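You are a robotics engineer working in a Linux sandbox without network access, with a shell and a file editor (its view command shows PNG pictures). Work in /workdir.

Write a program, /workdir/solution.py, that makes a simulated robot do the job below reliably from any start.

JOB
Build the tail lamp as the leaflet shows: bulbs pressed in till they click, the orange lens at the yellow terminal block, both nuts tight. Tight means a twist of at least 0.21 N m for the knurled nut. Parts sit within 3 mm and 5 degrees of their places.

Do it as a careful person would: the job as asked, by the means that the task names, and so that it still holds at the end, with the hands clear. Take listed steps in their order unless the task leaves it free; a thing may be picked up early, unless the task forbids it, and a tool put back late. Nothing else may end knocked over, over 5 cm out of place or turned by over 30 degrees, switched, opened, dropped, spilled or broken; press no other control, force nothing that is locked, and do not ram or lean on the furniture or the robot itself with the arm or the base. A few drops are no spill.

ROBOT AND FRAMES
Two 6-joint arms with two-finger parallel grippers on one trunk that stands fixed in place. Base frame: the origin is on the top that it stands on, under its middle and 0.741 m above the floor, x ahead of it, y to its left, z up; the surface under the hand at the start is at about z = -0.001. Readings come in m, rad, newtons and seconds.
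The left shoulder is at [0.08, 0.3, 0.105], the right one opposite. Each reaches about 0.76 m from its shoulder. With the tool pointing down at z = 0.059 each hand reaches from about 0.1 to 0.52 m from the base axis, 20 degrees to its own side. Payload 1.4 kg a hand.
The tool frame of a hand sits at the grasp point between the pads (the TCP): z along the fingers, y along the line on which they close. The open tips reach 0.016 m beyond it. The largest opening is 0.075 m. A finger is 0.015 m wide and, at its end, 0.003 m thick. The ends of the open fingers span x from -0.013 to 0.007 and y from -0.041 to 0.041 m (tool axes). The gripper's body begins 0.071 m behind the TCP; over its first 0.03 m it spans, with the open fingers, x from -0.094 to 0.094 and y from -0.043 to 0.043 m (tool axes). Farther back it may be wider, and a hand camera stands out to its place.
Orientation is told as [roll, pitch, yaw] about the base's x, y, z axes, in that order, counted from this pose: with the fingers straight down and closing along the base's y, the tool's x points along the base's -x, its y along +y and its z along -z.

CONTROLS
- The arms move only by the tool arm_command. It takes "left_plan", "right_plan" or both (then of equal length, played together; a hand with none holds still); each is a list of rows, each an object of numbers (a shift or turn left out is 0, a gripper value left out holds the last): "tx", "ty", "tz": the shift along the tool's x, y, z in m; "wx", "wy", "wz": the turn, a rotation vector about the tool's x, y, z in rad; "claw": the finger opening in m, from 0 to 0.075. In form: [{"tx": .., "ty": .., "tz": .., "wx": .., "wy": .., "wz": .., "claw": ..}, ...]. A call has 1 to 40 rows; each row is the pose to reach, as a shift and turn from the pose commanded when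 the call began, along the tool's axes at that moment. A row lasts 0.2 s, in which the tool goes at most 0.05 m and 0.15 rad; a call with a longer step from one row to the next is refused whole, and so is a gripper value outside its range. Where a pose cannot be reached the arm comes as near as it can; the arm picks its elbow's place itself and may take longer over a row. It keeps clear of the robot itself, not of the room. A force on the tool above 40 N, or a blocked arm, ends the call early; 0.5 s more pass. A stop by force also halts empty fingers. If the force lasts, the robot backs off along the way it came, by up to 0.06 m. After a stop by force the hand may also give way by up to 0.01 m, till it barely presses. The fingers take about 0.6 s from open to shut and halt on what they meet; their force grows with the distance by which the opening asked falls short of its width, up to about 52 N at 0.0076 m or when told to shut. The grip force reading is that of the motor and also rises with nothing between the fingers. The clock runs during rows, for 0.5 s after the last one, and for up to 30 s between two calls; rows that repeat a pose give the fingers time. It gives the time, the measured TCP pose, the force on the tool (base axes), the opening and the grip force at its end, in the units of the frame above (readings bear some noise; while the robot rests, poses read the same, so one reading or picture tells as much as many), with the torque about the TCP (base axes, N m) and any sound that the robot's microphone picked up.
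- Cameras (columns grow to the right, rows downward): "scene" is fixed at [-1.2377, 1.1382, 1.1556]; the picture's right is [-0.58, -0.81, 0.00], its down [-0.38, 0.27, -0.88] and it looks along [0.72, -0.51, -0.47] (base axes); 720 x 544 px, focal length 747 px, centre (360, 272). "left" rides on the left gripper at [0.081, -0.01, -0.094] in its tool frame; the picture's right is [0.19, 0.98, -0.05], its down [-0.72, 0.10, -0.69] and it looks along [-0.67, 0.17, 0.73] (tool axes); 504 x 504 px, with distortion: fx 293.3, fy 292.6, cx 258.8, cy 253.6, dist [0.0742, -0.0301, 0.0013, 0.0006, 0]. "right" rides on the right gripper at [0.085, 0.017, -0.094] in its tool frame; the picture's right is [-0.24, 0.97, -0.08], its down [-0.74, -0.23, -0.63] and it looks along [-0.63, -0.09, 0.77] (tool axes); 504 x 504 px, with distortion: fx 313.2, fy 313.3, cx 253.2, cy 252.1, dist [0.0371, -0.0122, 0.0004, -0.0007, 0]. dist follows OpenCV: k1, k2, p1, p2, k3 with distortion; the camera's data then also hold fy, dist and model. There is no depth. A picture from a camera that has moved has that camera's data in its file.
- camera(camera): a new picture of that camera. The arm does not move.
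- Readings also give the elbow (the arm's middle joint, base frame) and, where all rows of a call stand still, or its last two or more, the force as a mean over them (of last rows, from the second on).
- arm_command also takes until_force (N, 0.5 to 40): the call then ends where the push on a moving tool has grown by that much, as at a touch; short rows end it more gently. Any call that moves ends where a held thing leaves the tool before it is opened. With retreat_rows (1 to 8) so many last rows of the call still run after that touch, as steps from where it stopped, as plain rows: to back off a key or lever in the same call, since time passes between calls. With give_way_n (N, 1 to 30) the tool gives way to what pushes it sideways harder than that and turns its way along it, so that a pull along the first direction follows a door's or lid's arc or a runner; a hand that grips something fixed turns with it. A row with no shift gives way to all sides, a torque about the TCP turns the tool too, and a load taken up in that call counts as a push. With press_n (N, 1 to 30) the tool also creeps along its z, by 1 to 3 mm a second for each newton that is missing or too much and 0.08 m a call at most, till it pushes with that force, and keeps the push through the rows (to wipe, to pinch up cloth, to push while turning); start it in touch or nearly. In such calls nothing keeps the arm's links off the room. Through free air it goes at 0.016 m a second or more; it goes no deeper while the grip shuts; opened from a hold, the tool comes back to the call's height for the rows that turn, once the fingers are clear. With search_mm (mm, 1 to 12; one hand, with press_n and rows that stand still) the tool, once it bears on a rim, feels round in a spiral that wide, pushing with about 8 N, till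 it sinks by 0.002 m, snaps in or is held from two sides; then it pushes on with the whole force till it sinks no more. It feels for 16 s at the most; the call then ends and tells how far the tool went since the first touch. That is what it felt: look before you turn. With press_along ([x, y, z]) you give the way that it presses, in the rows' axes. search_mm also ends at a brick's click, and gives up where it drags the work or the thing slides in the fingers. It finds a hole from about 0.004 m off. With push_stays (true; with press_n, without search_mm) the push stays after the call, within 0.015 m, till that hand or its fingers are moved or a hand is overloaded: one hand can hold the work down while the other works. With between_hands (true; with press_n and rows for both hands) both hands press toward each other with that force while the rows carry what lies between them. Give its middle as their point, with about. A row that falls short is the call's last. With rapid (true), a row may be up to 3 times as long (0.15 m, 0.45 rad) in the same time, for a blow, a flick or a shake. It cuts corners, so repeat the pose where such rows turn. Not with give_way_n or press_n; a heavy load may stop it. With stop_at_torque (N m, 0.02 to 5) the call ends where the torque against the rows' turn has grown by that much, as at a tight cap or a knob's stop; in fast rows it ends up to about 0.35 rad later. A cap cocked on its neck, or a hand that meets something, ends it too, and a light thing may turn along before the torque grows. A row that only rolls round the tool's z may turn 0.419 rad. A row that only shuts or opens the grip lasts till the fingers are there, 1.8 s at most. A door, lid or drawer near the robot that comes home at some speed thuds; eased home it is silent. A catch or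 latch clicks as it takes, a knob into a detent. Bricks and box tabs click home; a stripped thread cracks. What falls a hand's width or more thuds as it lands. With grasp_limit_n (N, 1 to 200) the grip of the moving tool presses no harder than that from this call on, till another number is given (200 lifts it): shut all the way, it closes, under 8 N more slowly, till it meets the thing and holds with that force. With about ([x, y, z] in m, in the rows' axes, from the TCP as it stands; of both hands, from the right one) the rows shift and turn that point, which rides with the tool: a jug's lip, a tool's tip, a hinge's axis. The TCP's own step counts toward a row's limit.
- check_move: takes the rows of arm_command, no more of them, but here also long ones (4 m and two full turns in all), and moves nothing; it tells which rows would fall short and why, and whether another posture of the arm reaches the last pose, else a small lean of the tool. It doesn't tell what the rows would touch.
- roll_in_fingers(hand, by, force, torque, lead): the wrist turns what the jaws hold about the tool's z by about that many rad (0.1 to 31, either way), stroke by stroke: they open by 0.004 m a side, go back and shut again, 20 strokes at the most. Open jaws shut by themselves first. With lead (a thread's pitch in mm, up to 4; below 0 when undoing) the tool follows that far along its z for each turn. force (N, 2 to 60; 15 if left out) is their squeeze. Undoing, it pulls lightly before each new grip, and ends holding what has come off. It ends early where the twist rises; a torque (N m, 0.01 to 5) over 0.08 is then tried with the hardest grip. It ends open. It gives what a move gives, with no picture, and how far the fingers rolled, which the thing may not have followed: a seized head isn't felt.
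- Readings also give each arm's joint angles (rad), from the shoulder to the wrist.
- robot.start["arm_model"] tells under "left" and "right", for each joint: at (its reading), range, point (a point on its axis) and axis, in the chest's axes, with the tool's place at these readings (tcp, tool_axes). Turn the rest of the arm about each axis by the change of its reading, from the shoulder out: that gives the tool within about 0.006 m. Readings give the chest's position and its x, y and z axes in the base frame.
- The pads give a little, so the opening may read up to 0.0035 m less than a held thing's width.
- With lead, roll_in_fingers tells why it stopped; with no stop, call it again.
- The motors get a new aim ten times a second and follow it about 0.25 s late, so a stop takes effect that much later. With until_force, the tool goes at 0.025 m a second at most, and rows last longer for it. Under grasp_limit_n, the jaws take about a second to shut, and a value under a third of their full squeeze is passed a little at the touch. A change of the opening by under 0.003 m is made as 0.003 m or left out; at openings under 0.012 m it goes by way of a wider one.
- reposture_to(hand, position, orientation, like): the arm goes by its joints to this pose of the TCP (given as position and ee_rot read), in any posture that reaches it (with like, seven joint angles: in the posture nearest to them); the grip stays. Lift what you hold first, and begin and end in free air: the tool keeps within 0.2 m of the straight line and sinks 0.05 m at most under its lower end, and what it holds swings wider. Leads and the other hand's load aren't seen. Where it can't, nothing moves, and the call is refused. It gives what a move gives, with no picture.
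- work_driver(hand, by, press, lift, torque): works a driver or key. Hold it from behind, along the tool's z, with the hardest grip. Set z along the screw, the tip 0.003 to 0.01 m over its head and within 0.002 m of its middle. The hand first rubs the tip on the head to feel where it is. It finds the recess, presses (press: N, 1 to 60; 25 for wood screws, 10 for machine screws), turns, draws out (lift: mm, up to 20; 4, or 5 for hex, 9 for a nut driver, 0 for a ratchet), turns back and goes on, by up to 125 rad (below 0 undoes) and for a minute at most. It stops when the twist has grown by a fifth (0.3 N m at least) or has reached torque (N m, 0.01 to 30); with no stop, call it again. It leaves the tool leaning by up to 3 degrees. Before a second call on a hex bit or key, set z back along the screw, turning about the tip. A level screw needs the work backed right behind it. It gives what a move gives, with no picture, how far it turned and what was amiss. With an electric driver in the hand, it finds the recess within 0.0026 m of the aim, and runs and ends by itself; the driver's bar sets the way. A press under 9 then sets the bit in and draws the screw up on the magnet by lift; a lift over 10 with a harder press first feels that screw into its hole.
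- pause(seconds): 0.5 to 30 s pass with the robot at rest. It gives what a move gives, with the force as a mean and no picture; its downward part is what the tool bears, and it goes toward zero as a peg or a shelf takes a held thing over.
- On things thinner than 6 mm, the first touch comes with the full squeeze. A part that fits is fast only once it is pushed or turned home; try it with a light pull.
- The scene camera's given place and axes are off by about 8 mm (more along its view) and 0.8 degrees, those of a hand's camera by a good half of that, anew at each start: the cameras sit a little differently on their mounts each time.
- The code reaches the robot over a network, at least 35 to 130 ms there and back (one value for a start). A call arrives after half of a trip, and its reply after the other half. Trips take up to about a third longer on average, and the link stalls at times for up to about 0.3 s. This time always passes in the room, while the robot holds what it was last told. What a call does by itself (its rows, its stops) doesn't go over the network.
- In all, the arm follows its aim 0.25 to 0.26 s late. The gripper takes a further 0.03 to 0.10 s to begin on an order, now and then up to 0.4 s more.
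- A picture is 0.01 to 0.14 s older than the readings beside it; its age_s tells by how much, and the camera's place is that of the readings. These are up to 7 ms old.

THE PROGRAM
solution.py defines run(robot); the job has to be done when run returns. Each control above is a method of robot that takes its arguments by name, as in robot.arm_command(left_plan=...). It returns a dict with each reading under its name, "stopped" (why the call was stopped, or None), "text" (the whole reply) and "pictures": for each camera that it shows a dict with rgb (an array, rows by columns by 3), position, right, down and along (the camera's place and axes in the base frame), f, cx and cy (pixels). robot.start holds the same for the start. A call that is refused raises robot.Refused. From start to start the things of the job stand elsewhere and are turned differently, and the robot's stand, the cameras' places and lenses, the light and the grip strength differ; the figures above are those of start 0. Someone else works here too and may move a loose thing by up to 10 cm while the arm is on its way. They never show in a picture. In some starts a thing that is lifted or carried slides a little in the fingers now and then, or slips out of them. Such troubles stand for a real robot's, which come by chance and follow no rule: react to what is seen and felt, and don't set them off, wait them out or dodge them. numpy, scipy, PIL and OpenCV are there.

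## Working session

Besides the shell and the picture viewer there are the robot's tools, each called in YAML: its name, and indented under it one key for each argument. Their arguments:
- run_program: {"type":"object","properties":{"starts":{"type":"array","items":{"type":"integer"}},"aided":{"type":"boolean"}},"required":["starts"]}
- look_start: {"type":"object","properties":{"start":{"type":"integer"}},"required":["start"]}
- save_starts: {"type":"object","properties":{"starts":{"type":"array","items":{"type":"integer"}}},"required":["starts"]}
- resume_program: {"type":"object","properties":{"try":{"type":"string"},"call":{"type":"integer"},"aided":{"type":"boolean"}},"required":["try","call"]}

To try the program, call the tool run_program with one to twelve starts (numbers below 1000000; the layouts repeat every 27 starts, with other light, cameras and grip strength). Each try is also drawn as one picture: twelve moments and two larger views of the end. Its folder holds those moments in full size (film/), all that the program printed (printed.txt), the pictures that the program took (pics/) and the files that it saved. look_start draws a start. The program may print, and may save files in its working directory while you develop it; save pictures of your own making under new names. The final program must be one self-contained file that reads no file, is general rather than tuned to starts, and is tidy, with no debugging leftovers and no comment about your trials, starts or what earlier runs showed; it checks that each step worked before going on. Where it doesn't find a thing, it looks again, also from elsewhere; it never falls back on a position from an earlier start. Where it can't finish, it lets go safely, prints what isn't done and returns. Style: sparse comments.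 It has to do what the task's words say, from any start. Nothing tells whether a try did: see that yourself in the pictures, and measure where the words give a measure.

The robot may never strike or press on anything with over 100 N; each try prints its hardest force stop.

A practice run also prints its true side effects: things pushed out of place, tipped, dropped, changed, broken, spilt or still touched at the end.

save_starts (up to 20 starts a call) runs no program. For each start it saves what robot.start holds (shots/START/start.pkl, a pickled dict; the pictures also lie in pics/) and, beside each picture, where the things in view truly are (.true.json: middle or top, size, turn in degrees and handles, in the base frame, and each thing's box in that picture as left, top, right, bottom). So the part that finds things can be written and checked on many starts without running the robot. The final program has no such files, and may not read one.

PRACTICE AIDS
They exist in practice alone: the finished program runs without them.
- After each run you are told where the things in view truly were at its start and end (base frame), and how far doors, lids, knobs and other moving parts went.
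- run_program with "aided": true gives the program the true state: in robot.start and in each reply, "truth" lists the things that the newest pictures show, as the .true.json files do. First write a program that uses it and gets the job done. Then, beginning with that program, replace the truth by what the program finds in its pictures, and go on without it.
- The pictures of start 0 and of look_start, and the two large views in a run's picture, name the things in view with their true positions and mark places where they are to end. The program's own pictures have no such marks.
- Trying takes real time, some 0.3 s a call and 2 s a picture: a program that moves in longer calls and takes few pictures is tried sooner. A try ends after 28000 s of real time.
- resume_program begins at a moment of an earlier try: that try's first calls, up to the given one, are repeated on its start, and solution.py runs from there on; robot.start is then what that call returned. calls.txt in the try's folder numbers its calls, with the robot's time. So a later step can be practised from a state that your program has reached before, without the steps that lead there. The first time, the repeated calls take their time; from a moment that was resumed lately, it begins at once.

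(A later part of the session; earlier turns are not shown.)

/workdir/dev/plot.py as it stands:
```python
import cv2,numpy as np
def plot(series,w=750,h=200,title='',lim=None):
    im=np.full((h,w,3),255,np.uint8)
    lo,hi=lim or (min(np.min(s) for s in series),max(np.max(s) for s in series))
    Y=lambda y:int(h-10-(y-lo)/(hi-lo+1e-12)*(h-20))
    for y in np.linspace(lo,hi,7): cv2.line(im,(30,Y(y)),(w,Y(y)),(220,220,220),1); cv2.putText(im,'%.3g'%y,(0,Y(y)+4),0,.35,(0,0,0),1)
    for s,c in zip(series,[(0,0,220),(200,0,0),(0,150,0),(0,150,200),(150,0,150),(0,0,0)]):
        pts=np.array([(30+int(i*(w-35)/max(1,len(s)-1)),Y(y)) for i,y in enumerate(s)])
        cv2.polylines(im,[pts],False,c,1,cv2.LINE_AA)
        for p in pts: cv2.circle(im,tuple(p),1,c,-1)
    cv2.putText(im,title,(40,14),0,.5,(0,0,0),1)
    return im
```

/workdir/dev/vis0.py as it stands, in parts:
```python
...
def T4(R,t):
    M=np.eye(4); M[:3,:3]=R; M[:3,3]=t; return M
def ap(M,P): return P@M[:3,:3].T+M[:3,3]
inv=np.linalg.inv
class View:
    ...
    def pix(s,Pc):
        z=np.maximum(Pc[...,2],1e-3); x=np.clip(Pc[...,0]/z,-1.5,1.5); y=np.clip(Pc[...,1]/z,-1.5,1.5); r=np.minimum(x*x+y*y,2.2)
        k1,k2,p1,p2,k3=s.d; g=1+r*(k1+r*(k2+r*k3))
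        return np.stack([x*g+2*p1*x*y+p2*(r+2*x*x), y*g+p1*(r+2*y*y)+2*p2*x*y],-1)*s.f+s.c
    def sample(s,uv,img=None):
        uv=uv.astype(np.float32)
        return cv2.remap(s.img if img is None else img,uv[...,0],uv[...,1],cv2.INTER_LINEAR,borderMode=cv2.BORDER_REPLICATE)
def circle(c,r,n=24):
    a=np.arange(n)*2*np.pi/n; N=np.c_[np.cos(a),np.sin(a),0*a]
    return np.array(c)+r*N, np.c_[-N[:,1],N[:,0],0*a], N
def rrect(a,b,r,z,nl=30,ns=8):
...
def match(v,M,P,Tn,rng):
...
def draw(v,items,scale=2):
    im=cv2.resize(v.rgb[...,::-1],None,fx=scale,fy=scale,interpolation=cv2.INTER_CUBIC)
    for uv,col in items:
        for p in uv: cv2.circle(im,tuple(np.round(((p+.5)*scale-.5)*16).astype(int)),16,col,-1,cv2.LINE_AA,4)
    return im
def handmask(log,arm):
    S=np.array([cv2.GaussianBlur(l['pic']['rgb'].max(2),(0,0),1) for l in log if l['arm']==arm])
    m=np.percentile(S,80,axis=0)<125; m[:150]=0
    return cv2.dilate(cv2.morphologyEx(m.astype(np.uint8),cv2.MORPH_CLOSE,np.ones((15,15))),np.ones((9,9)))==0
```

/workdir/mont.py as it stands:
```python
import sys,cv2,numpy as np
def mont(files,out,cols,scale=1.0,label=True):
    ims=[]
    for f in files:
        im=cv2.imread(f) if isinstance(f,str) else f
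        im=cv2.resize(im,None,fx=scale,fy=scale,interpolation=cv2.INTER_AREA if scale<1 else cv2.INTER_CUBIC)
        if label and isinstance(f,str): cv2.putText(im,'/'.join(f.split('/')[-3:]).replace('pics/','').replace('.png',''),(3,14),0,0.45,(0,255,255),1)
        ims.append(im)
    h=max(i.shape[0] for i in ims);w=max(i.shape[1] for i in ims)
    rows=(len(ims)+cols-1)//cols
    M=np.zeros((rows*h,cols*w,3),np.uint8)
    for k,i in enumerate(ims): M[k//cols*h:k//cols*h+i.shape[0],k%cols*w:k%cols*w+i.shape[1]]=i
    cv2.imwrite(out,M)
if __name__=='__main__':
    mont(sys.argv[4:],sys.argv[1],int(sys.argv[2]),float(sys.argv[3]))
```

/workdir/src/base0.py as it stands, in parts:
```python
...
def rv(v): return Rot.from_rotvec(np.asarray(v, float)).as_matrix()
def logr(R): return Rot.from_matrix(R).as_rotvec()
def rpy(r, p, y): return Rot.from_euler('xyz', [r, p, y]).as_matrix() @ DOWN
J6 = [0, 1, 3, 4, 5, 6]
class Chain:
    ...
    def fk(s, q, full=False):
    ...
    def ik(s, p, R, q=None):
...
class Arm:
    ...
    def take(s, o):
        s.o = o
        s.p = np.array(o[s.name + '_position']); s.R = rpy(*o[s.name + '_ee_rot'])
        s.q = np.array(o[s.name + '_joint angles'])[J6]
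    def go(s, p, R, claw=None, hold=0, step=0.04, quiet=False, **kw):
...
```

View /workdir/v/a.png

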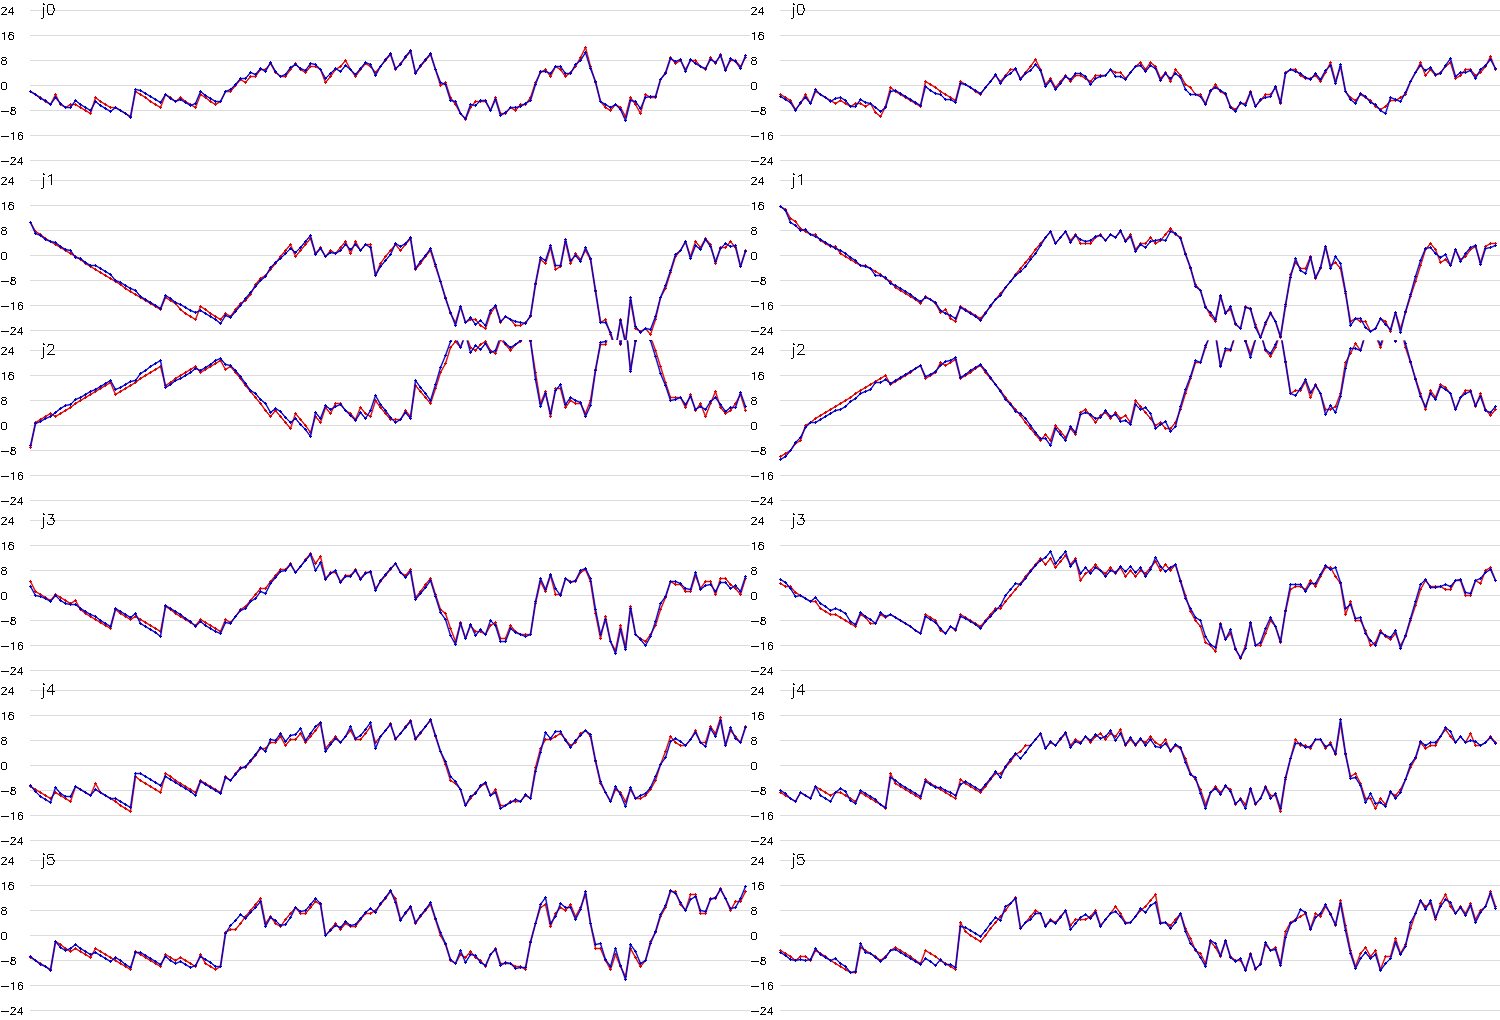

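```bash
cd /workdir && cat src/base0.py > solution.py; cat >> solution.py <<'E'

def run(robot):
    np.set_printoptions(suppress=True, linewidth=200)
    import pickle
    L = Arm(robot, 'left')
    p0 = np.array([0.27, 0.14, 0.12]); R0 = rpy(0, 0, 0)
    L.go(p0, R0)
    q0, _ = L.chain.ik(p0, R0, L.q)
    log = []
    def goq(q, wig):
        rows = []
        for a in wig:
            p, R = L.chain.fk(q + np.array([0, 0, 0, 0, 0, a]))
            d = L.cR.T @ (p - L.cp); w = logr(L.cR.T @ R)
            rows.append(dict(zip(('tx', 'ty', 'tz', 'wx', 'wy', 'wz'), map(float, np.r_[d, w]))))
        L.take(robot.arm_command(left_plan=rows)); L.cp, L.cR = p, R
        pp, RR, A, P = L.chain.fk(L.q, True)
        tau = np.cross(A, pp - P) @ L.o['left_contact_force'] + A @ L.o['left_moment']
        log.append((q.copy(), L.q.copy(), L.chain.ik(L.p, L.R, L.q)[0], tau))
    seq = np.r_[np.arange(0, 40, 1.5), np.arange(40, -40, -3), np.arange(-40, 0, 5)] * 1e-3
    for wig in ([0.012, 0], [0.03, 0], [0.015, -0.015, 0.015, 0]):
        for a in seq: goq(q0 + a * np.array([1, 1, -1, 1, 1, 1]), wig)
    pickle.dump((q0, log), open('log.pkl', 'wb'))
E
```

```text
(no output)
```

run_program:
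  starts: [1]

```text
start 1: the program ran to its end; ended at 214 s after 187 calls; force stops 0; side effects: none; picture: runs/007_start1/film.png
truly, at the start (base frame, m): lamp housing middle [0.233, 0.138, 0.031], turned -88.0 degrees; reflector plate middle [0.252, -0.292, 0.014], turned -88.0 degrees; cork gasket middle [0.325, -0.292, 0.015], turned 91.0 degrees; lamp bezel middle [0.403, -0.288, 0.013], turned 92.0 degrees; orange lens middle [0.349, 0.03, 0.016], turned -134.0 degrees; red lens middle [0.361, 0.23, 0.016], turned -75.0 degrees; white lens middle [0.324, 0.12, 0.016], turned -130.0 degrees; push-in bulb middle [0.247, 0.33, 0.021], turned -164.0 degrees; push-in bulb middle [0.305, 0.332, 0.021], turned -61.0 degrees; push-in bulb middle [0.407, 0.308, 0.012], turned 116.0 degrees; knurled nut middle [0.323, 0.371, 0.01], turned 153.0 degrees; knurled nut middle [0.383, 0.404, 0.01], turned -7.0 degrees; plate board middle [0.323, -0.29, 0.003], turned -88.0 degrees; lamp board middle [0.309, 0.215, 0.002], turned -88.0 degrees; tail lamp leaflet middle [0.602, -0.009, 0.126], turned -89.0 degrees
truly, at the end (base frame, m): lamp housing middle [0.233, 0.138, 0.031], turned -88.0 degrees; reflector plate middle [0.252, -0.292, 0.014], turned -88.0 degrees; cork gasket middle [0.325, -0.292, 0.015], turned 91.0 degrees; lamp bezel middle [0.403, -0.288, 0.013], turned 92.0 degrees; red lens middle [0.361, 0.23, 0.016], turned -75.0 degrees; push-in bulb middle [0.247, 0.33, 0.021], turned -164.0 degrees; push-in bulb middle [0.305, 0.332, 0.021], turned -61.0 degrees; push-in bulb middle [0.407, 0.308, 0.012], turned 116.0 degrees; knurled nut middle [0.323, 0.371, 0.01], turned 153.0 degrees; knurled nut middle [0.383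, 0.404, 0.01], turned -7.0 degrees; plate board middle [0.323, -0.29, 0.003], turned -88.0 degrees; lamp board middle [0.309, 0.215, 0.002], turned -88.0 degrees; tail lamp leaflet middle [0.602, -0.009, 0.126], turned -89.0 degrees
l cmd [0.27 0.14 0.12] err [ 3.9 -1.6 -1.5] [-0.23  0.52 -0.29] F [3.7, -1.5, 1.1] dq [ -5.  20. -17.   0.  -7. -10.]
```

```bash
cd /workdir && python3 -c "
import sys;sys.path.append('dev')
import pickle,numpy as np
from plot import *; from mont import mont
ims=[]
q0,log=pickle.load(open(f'runs/007_start1/log.pkl','rb'))
for j in range(6):
    a=np.array(log)*1e3
    ims.append(plot([a[:,1,j]-a[:,0,j],a[:,2,j]-a[:,0,j]],h=140,title='j%d'%j,lim=(-24,24)))
    ims.append(plot([a[:,3,j]/1e3],h=140,title='tau%d'%j))
    print(j,np.polyfit(a[:,2,j]-a[:,0,j],a[:,3,j],1))
mont(ims,'v/a.png',2)
"
```

```text
0 [14.51354472 33.38595777]
1 [-14.65086594  76.30752869]
2 [ 76.77416975 163.40361782]
3 [-57.74850205 162.69432077]
4 [-13.27198239 -14.06112854]
5 [ 4.4626139  -0.81698908]
```

View /workdir/v/a.png

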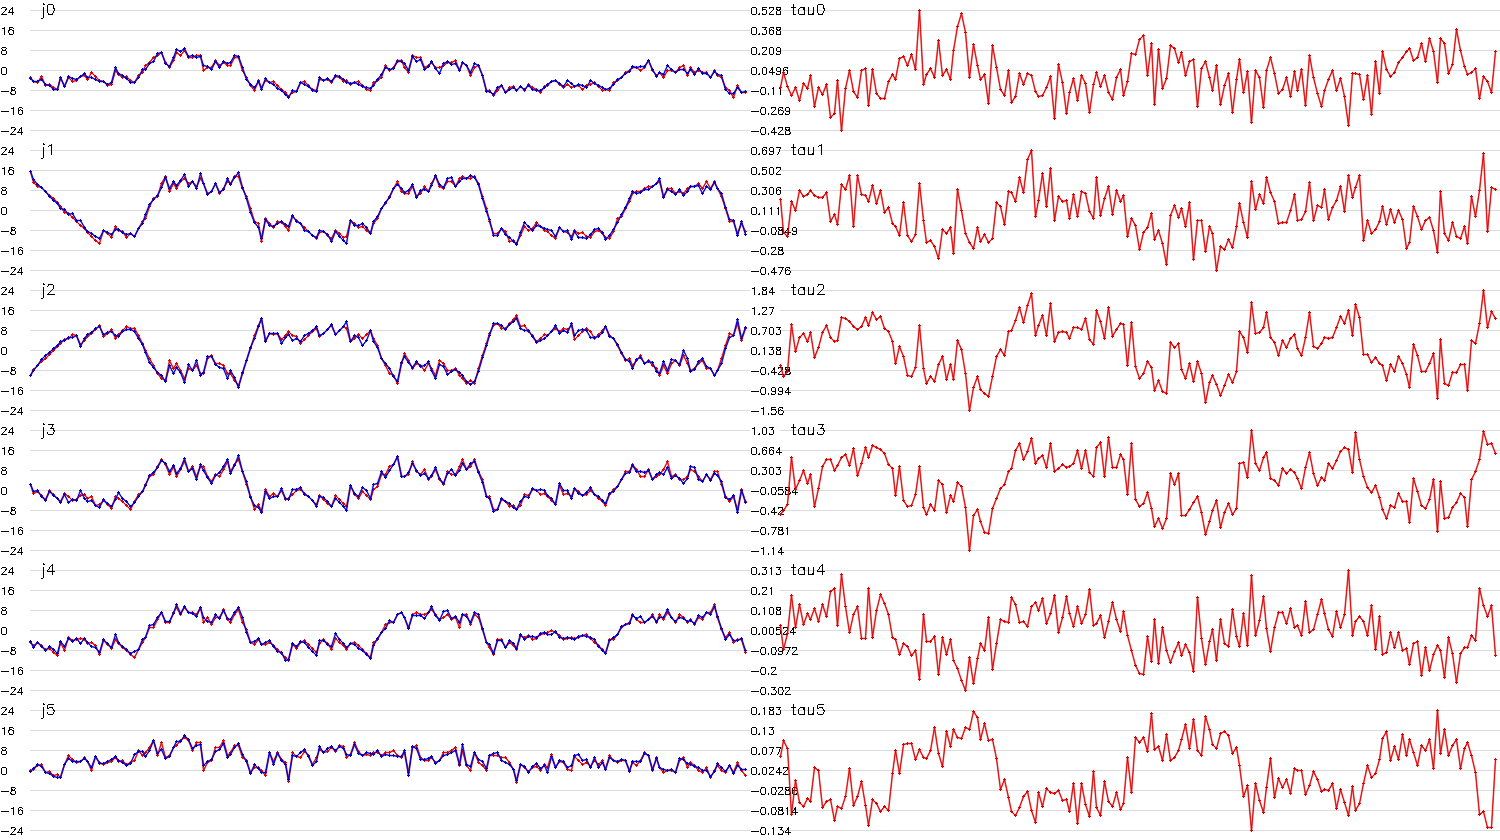

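```bash
cd /workdir
cat > dev/t4.py <<'E'
from vis0 import *
from scipy.optimize import least_squares
import sys
def dT(x): return T4(rv(x[3:]),x[:3])
st=int(sys.argv[1])
D=pickle.load(open(f'/workdir/runs/005_start{st}/log.pkl','rb')); log=D['log']
T={t['name']:t for t in D['start']['truth']}
s=T['lamp board']['size'][0]/.42
g=[]
for n,rr,th in(('reflector plate',.009,.004),('cork gasket',.02,.006),('lamp bezel',.021,.005)):
    t=T[n]; g+=[t['centre'][0],t['centre'][1],t['foot_top_z'][1],np.radians(t['yaw']),.128,.028,.007,.004,rr,th]
g=np.array(g)
def model(g,eye,vis=None):
    PP,TT,VV=[],[],[]
    for x,y,z,yaw,a,b,r,hr,rr,th in g.reshape(3,-1):
        M=T4(rv([0,0,yaw]),[x,y,z]); e=ap(inv(M),eye)/s
        parts=[rrect(a,b,r,0,30,8)]+[circle([x,0,0],rr,24) for x in(-.056,0,.056)]+[circle([x,0,0],hr,10) for x in(-.112,.112)]
        VV+=[np.ones(len(p[0]),bool) for p in parts]
        p=rrect(a,b,r,-th,20,6); parts.append(p); d=e-p[0]; VV.append((d*p[2]).sum(1)/np.linalg.norm(d,axis=1)>.45)
        PP.append(ap(M,np.vstack([p[0] for p in parts])*s)); TT.append(np.vstack([p[1] for p in parts])@M[:3,:3].T)
    return np.vstack(PP),np.vstack(TT),np.concatenate(VV)
def fitview(v,M,g,ranges):
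    for rng in ranges:
        P,Tn,vis=model(g,inv(M)[:3,3])
        uv,n,w=match(v,M,P,Tn,rng); w=w*vis
        f=lambda x:np.r_[w*((v.pix(ap(dT(x)@M,P))-uv)*n).sum(1),x[:3]*20,x[3:]*5]
        r=least_squares(f,np.zeros(6),loss='cauchy',f_scale=max(.3,rng/6),max_nfev=10)
        M=dT(r.x)@M
    return M,(w*np.exp(-(r.fun[:-6]/.7)**2)).sum()/w.sum()
mask=handmask(log,'right');V=[];Ms=[]
for i in range(36,60):
    v=View(log[i]['pic']); v.mask=mask
    c=[fitview(v,dT(np.array([0,0,0,a,b,0]))@inv(v.T),g,[12,8,5,3,2]) for a in(-.05,0,.05) for b in(-.05,0,.05)]
    M,sc=max(c,key=lambda t:t[1])
    if sc>.25: V.append(v);Ms.append(M)
print(len(V))
for rng in [4,3,2,2,1.5,1.5]:
    eyes=[inv(M)[:3,3] for M in Ms]
    mt=[match(v,M,*model(g,e)[:2],rng)+(model(g,e)[2],) for v,M,e in zip(V,Ms,eyes)]
    for it in range(3):
        ng=len(g); N=ng+6*len(V); A=np.eye(N)*1000; B=np.zeros(N); allr=[]
        for k,(v,M,e,(uv,n,w,vis)) in enumerate(zip(V,Ms,eyes,mt)):
            w=w*vis
            f=lambda x:((v.pix(ap(dT(x[ng:])@M,model(g+x[:ng],e)[0]))-uv)*n).sum(1)
            r=f(np.zeros(ng+6)); J=np.array([(f(d)-r)/1e-6 for d in np.eye(ng+6)*1e-6]).T
            ww=w/(1+(r/max(.25,rng/8))**2); ii=np.r_[:ng,ng+6*k:ng+6*k+6]
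            A[np.ix_(ii,ii)]+=J.T@(J*ww[:,None]); B[ii]-=J.T@(ww*r); allr.append(np.median(abs(r[w>.5])))
        x=np.linalg.solve(A,B); g=g+x[:ng]; Ms=[dT(x[ng+6*k:ng+6*k+6])@M for k,M in enumerate(Ms)]
print(s,'\n',(g*1e3).round(2).reshape(3,-1),np.median(allr))
mont([draw(V[k],[(V[k].pix(ap(Ms[k],(m:=model(g,eyes[k]))[0][m[2]])),(0,0,255))],1.5)[:400] for k in(0,6,9,15)],f'/workdir/v/a{st}.png',2)
E
cd dev && export OMP_NUM_THREADS=1 && (python3 t4.py 5 & python3 t4.py 1 > o1.txt; wait; cat o1.txt)
```

```text
24
0.9952380952380953 
 [[  243.6   -297.32    20.62 -1663.65   128.15    28.21     8.58     3.2      8.89     4.  ]
 [  317.82  -302.04    22.62  1523.38   128.12    28.17     8.69     3.18    20.9      5.82]
 [  391.34  -311.3     21.44  1478.6    127.9     28.       8.49     2.96    21.4      4.71]] 0.13517117957324337
24
1.0642857142857143 
 [[  251.98  -292.57    16.29 -1539.01   128.06    28.25     8.68     3.13     8.84     4.  ]
 [  325.35  -292.35    18.36  1590.73   127.91    28.21     8.54     3.09    20.89     5.67]
 [  403.2   -287.87    17.02  1603.52   127.81    27.98     8.57     2.83    21.3      4.6 ]] 0.14478245098108977
```

View /workdir/v/a5.png

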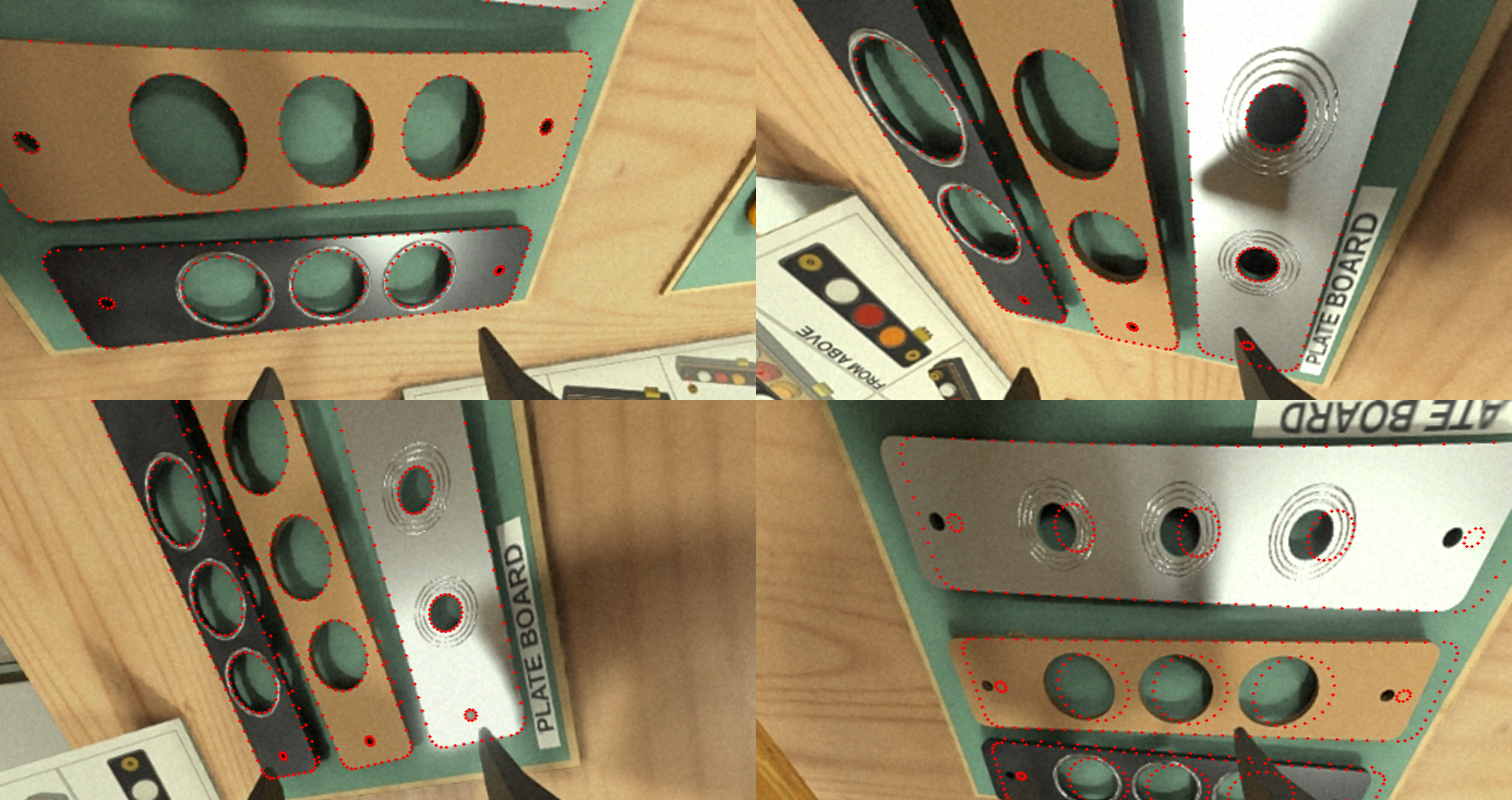

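```bash
cd /workdir
cat src/base0.py > solution.py; cat >> solution.py <<'E'

def run(robot):
    np.set_printoptions(suppress=True, linewidth=200)
    import pickle
    L, R = Arm(robot, 'left'), Arm(robot, 'right')
    log = []
    def snap(A, tag):
        o = robot.camera(camera=A.name)
        last = max((L.o, R.o), key=lambda o: o['time_s'])
        log.append(dict(tag=tag, arm=A.name, pic=o['pictures'][A.name], o={k: v for k, v in last.items() if k not in ('pictures', 'arm_model')}))
    L.go([0.3, 0.5, 0.12], rpy(0, 0, 0.3)); L.go([0.2, 0.57, 0.05], rpy(0, 0.1, 0.0))
    R.go([0.3, -0.1, 0.12], rpy(0, 0, 0.0)); R.go([0.24, -0.08, 0.05], rpy(0, 0.3, 0.0))
    for A in (L, R):
        for g in (0.075, 0.06, 0.045, 0.03, 0.015, 0.0):
            A.go(A.cp, A.cR, claw=g, hold=4, quiet=True); snap(A, 'gap')
    L.go([0.3, 0.5, 0.13], rpy(0, 0, 0.3), claw=0.022)
    R.go([0.3, -0.1, 0.12], rpy(0, 0, 0.0), claw=0.075)
    R.go([0.3, -0.08, 0.12], rv([0, 0, 1.57]) @ rpy(0, -0.9, 0))
    R.go([0.3, -0.06, 0.26], rv([0, 0, 1.57]) @ rpy(0, -1.2, 0))
    for yaw in (0.9, 0, -0.78, -1.57, -2.4):
        L.go([0.3, 0.1, 0.11], rpy(0, 0, yaw)); snap(R, 'hand')
        if yaw in (0, -1.57):
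            L.go(L.cp, L.cR, claw=0.075, hold=4); snap(R, 'hand'); L.go(L.cp, L.cR, claw=0.022, hold=4)
    L.go([0.33, 0.3, 0.11], rpy(0, 0, 0)); snap(R, 'hand')
    rng = np.random.default_rng(0); probes = []
    while len(probes) < 250:
        p = rng.uniform([0.12, 0.0, 0.02], [0.27, 0.42, 0.13]); Rm = rv([0, 0, rng.uniform(-2.6, 2)]) @ rpy(rng.uniform(-.1, .1), rng.uniform(-.5, .9) * (rng.random() < .5), 0)
        q, e = L.chain.ik(p, Rm, L.q)
        if e > 1e-4: continue
        rows = []
        for f in np.linspace(0.1, 1, 10):
            pp, RR = L.chain.fk(L.q + (q - L.q) * f)
            rows.append(dict(zip(('tx', 'ty', 'tz', 'wx', 'wy', 'wz'), map(float, np.r_[L.cR.T @ (pp - L.cp), logr(L.cR.T @ RR)]))))
        try: probes.append((q, robot.check_move(left_plan=rows)['text']))
        except robot.Refused as e: print(e)
    pickle.dump(dict(log=log, start=robot.start, probes=probes, q0=L.q), open('log.pkl', 'wb'))
E
```

```text
(no output)
```

run_program:
  starts: [5]

```text
start 5: the program ran to its end; ended at 74 s after 300 calls; force stops 0; side effects: none; picture: runs/008_start5/film.png
truly, at the start (base frame, m): lamp housing middle [0.282, 0.136, 0.035], turned -95.0 degrees; reflector plate middle [0.244, -0.298, 0.019], turned -95.0 degrees; cork gasket middle [0.318, -0.302, 0.02], turned 87.0 degrees; lamp bezel middle [0.392, -0.312, 0.018], turned 85.0 degrees; red lens middle [0.477, 0.256, 0.022], turned -10.0 degrees; white lens middle [0.396, 0.111, 0.022], turned 103.0 degrees; push-in bulb middle [0.317, 0.313, 0.026], turned 53.0 degrees; push-in bulb middle [0.35, 0.325, 0.018], turned -150.0 degrees; push-in bulb middle [0.548, 0.349, 0.01], turned -128.0 degrees; knurled nut middle [0.322, 0.423, 0.009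], turned 39.0 degrees; knurled nut middle [0.436, 0.388, 0.016], turned -129.0 degrees; plate board middle [0.313, -0.304, 0.008], turned -95.0 degrees; lamp board middle [0.361, 0.199, 0.008], turned -95.0 degrees; tail lamp leaflet middle [0.631, -0.063, 0.133], turned -96.0 degrees
truly, at the end (base frame, m): lamp housing middle [0.282, 0.136, 0.035], turned -95.0 degrees; reflector plate middle [0.244, -0.298, 0.019], turned -95.0 degrees; cork gasket middle [0.318, -0.302, 0.02], turned 87.0 degrees; lamp bezel middle [0.392, -0.312, 0.018], turned 85.0 degrees; orange lens middle [0.388, 0.03, 0.022], turned 129.0 degrees; red lens middle [0.477, 0.256, 0.022], turned -10.0 degrees; white lens middle [0.396, 0.111, 0.022], turned 103.0 degrees; push-in bulb middle [0.317, 0.313, 0.026], turned 53.0 degrees; push-in bulb middle [0.35, 0.325, 0.018], turned -150.0 degrees; push-in bulb middle [0.548, 0.349, 0.01], turned -128.0 degrees; knurled nut middle [0.322, 0.423, 0.009], turned 39.0 degrees; knurled nut middle [0.436, 0.388, 0.016], turned -129.0 degrees; lamp board middle [0.361, 0.199, 0.008], turned -95.0 degrees; plate board middle [0.313, -0.304, 0.008], turned -95.0 degrees; tail lamp leaflet middle [0.631, -0.063, 0.133], turned -96.0 degrees
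l cmd [0.3  0.5  0.12] err [-1.9 -1.1  0.5] [ 0.23 -0.35  0.29] F [-2.7, -1.7, -0.2] dq [ -2. -15.  15.  -8.  -2.   3.]  
l cmd [0.2  0.57 0.05] err [ 3.3 -1.8  3.6] [ 0.   -0.63  0.17] F [1.4, 0.8, 0.9] dq [ 6. -7. -8.  9. -9. 10.]  
r cmd [ 0.3  -0.1   0.12] err [-2.6 -0.8 -3. ] [0.11 0.97 0.29] F [-2.3, -2.2, -1.8] dq [ -3.   2.  12.  -3. -11.  -8.]  
r cmd [ 0.24 -0.08  0.05] err [ 3.9 -0.7  3.2] [ 0.   -0.46  0.11] F [-0.3, -2.0, 0.6] dq [ -7.  -2. -16.  10.   8.  -7.]  
l cmd [0.3  0.5  0.13] err [0.9 0.7 4. ] [ 0.72 -0.38 -0.05] F [-1.3, -0.2, -1.1] dq [ 1. -7. -7.  1.  5.  1.]  
r cmd [ 0.3  -0.1   0.12] err [-0.6  4.  -6.7] [-0.17  0.92 -0.11] F [2.7, 2.3, -1.2] dq [ 6. 22.  0. -7. -7.  7.]  
r cmd [ 0.3  -0.08  0.12] err [1.5 1.4 3.7] [-0.06 -0.57 -0.2 ] F [-0.5, -0.6, 0.6] dq [  5.  -3. -12.   4.   8.   3.]  
r cmd [ 0.3  -0.06  0.26] err [-0.2  0.4 -7.7] [-0.74  0.26 -0.11] F [-1.3, 1.0, -3.0] dq [  6.   1.  23. -10.  14.  -3.]  
l cmd [0.3  0.1  0.11] err [-1.7  3.2 -1.2] [ 0.09  0.3  -0.06] F [-2.8, 2.6, -2.5] dq [-6. -7. 12. -1.  0. -7.]  
l cmd [0.3  0.1  0.11] err [ 0.   1.2 -0.3] [ 0.   -0.11  0.69] F [-4.5, 4.6, -1.7] dq [-4. -6.  9. -7.  0.  8.]  
l cmd [0.3  0.1  0.11] err [ 0.7  0.4 -0.3] [-0.23 -0.23  0.63] F [-0.2, 0.5, 0.6] dq [-2. -3.  6. -7.  0.  7.]  
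l cmd [0.3  0.1  0.11] err [ 0.6  0.4 -0.4] [-0.11 -0.23  0.52] F [-1.0, 0.8, 0.6] dq [-2. -3.  6. -7.  0.  7.]  
l cmd [0.3  0.1  0.11] err [ 1.3  1.5 -0.5] [-0.04 -0.2   0.46] F [1.0, -1.9, 0.1] dq [-5. -5.  6. -7.  2.  3.]  
l cmd [0.3  0.1  0.11] err [ 0.9  1.1 -2.7] [0.51 0.4  0.63] F [2.7, -3.1, 0.8] dq [-4. 10. -1.  1.  2.  7.]  
l cmd [0.3  0.1  0.11] err [ 0.6  0.8 -2.8] [0.51 0.4  0.57] F [2.6, -0.9, 0.0] dq [-2. 12. -1.  1.  2.  7.]  
l cmd [0.3  0.1  0.11] err [ 0.7  0.9 -2.8] [0.51 0.4  0.57] F [1.4, -1.5, 0.7] dq [-2. 12. -1.  1.  2.  7.]  
l cmd [0.3  0.1  0.11] err [ 0.8  1.4 -2.1] [0.46 0.27 0.46] F [4.1, -1.5, 1.4] dq [-5.  8. -1.  2.  2.  2.]  
l cmd [0.33 0.3  0.11] err [-1.1 -1.5  0.7] [ 0.28 -0.29 -0.8 ] F [-2.5, 0.0, -0.5] dq [ 9. -9.  8. -5.  5. -5.]
```

```bash
cd /workdir && python3 -c "
import cv2,pickle,numpy as np,collections,re
from mont import mont
D=pickle.load(open('runs/008_start5/log.pkl','rb'))
gam=lambda im:(255*(im/255.)**0.6).astype(np.uint8)
mont([gam(cv2.rotate(l['pic']['rgb'][:340,:,::-1],cv2.ROTATE_180)) for l in D['log'] if l['tag']=='hand'],'v/a.png',3)
print(collections.Counter(re.sub(r'[\d.]+','',t)[:150] for q,t in D['probes']).most_common(8))
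"
```

```text
[('every row is in reach', 215), ("left hand would fall short: row  (row : the arm would meet the robot's body; short by  m and  rad; no clear posture reaches the last pose from here; i", 8), ('left hand would fall short: row ,  (row : the arm would meet the other arm; short by  m and  rad; no clear posture reaches the last pose from here; it', 6), ('left hand would fall short: row , ,  (row : the arm would meet the other arm; short by  m and  rad; another posture of the arm reaches the last pose)', 6), ("left hand would fall short: row ,  (row : the arm would meet the robot's body; short by  m and  rad; no clear posture reaches the last pose from here;", 3), ("left hand would fall short: row , ,  (row : the arm would meet the robot's body; short by  m and  rad; no clear posture reaches the last pose from her", 2), ('left hand would fall short: row , ,  (row : the arm would meet the other arm; short by  m and  rad; no clear posture reaches the last pose from here; ', 2), ("left hand would fall short: row  (row : the arm would meet the robot's body; short by  m and  rad; no clear posture reaches the last pose from here)", 2)]
```

View /workdir/v/a.png

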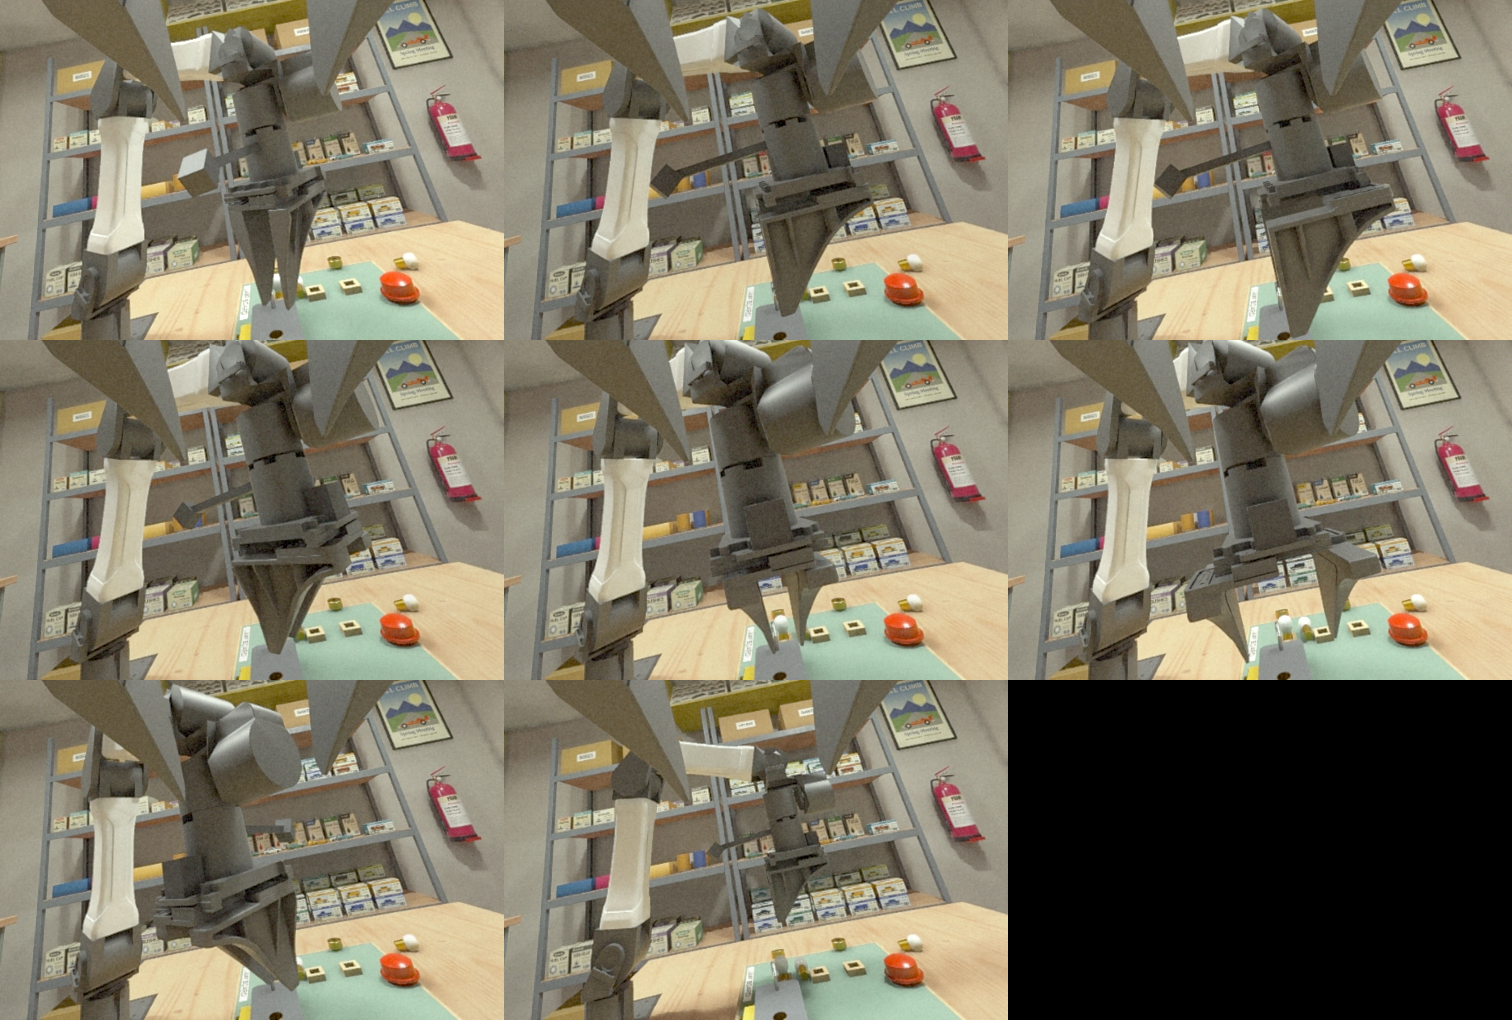

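```bash
cd /workdir && cat > dev/t5.py <<'E'
from vis0 import *
D=pickle.load(open('/workdir/runs/008_start5/log.pkl','rb'))
Hs=[l for l in D['log'] if l['tag']=='hand']
ch=Chain(D['start'],'left'); off=np.array([18.3,-.5,-2.5,-6.9,45.8,-10.4])*1e-3
def rect(l,ax,val):
    v=View(l['pic']); p,R=ch.fk(np.array(l['o']['left_joint angles'])[J6]+off)
    a,z=np.meshgrid(np.arange(-130,120,.5)*1e-3,np.arange(-220,40,.5)*1e-3)
    P=np.stack([a,0*a+val,z] if ax==0 else [0*a+val,a,z],-1)
    im=v.sample(v.pix(ap(inv(v.T)@T4(R,p),P)),v.rgb[...,::-1].copy()); im=(255*(im/255.)**0.6).astype(np.uint8)
    for x in range(-120,120,20):
        for y in range(-220,40,20): cv2.drawMarker(im,((x+130)*2,(y+220)*2),(0,255,255) if x and y else (0,0,255),0,5)
        cv2.putText(im,str(x),((x+130)*2-10,515),0,.35,(255,0,0))
    for y in range(-200,40,20): cv2.putText(im,str(y),(0,(y+220)*2-3),0,.35,(255,0,0))
    return im
G=[l for l in D['log'] if l['tag']=='gap']
mont([rect(Hs[1],0,-.012),rect(Hs[2],0,-.039),rect(Hs[5],1,-.0)]+[(255*(G[i]['pic']['rgb'][...,::-1]/255.)**.7).astype(np.uint8) for i in(3,5,9)],'/workdir/v/a.png',3)
p,R,A,P=ch.fk(np.array([0,0,np.pi/2,np.pi/2,np.pi/2,0]),True); print(p,R.round(3),A.round(3),P.round(4),sep='\n')
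for q,t in D['probes']:
    p,R,A,P=ch.fk(q,True); c=p+R@[.084,-.012,-.094]
    def seg(c,a,b): u=np.clip((c-a)@(b-a)/((b-a)@(b-a)),0,1); return np.linalg.norm(c-a-u*(b-a)),u
    d1=seg(c,P[1],P[2]); d2=seg(c,np.array([.06,.3,0]),np.array([.06,.3,.1]))
    if 'body' in t or min(d1[0],d2[0])<.065: print('body' in t,np.round(d1,3),np.round(d2[0],3),c.round(3),t.split('short by')[-1][:8])
E
cd dev; python3 t5.py
```

```text
[0.28100106 0.29992688 0.18868527]
[[-1.  0.  0.]
 [ 0.  1.  0.]
 [-0.  0. -1.]]
[[ 0.  0. -1.]
 [ 0.  1.  0.]
 [ 0.  1.  0.]
 [ 0.  1.  0.]
 [ 1. -0.  0.]
 [-0. -0.  1.]]
[[0.06   0.2999 0.064 ]
 [0.08   0.2999 0.1049]
 [0.0799 0.2999 0.3689]
 [0.325  0.2998 0.429 ]
 [0.3645 0.2999 0.355 ]
 [0.325  0.2999 0.3196]]
False [0.056 0.291] 0.098 [0.059 0.253 0.185] every ro
True [0.091 0.255] 0.112 [0.129 0.361 0.164]  0.014 m
True [0.021 0.086] 0.042 [0.078 0.32  0.132]  0.013 m
False [0.06  0.261] 0.101 [0.089 0.261 0.189] every ro
True [0.137 0.   ] 0.146 [0.145 0.19  0.144]  0.014 m
True [0.103 0.   ] 0.11 [0.072 0.409 0.098]  0.005 m
True [0.054 0.11 ] 0.08 [0.117 0.268 0.147]  0.007 m
False [0.053 0.318] 0.108 [0.09  0.32  0.202] every ro
True [0.059 0.416] 0.131 [0.083 0.26  0.222]  0.013 m
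True [0.114 0.134] 0.126 [0.068 0.41  0.161]  0.009 m
True [0.045 0.228] 0.082 [0.077 0.289 0.18 ]  0.005 m
True [0.109 0.407] 0.154 [0.145 0.363 0.212]  0.01 m 
True [0.099 0.165] 0.111 [0.157 0.327 0.148]  0.016 m
True [0.118 0.052] 0.122 [0.176 0.325 0.129]  0.014 m
True [0.13  0.004] 0.141 [0.072 0.165 0.137]  0.005 m
True [0.103 0.181] 0.12 [0.063 0.201 0.167]  0.012 m
True [0.013 0.197] 0.052 [0.059 0.286 0.15 ]  0.014 m
False [0.053 0.175] 0.084 [0.111 0.285 0.165] every ro
True [0.181 0.012] 0.193 [0.199 0.404 0.184]  0.015 m
False [0.063 0.2  ] 0.095 [0.088 0.257 0.18 ] every ro
True [0.115 0.   ] 0.121 [0.078 0.181 0.115]  0.009 m
True [0.026 0.1  ] 0.026 [0.061 0.32  0.116]  0.017 m
True [0.042 0.406] 0.123 [0.092 0.278 0.217]  0.01 m 
```

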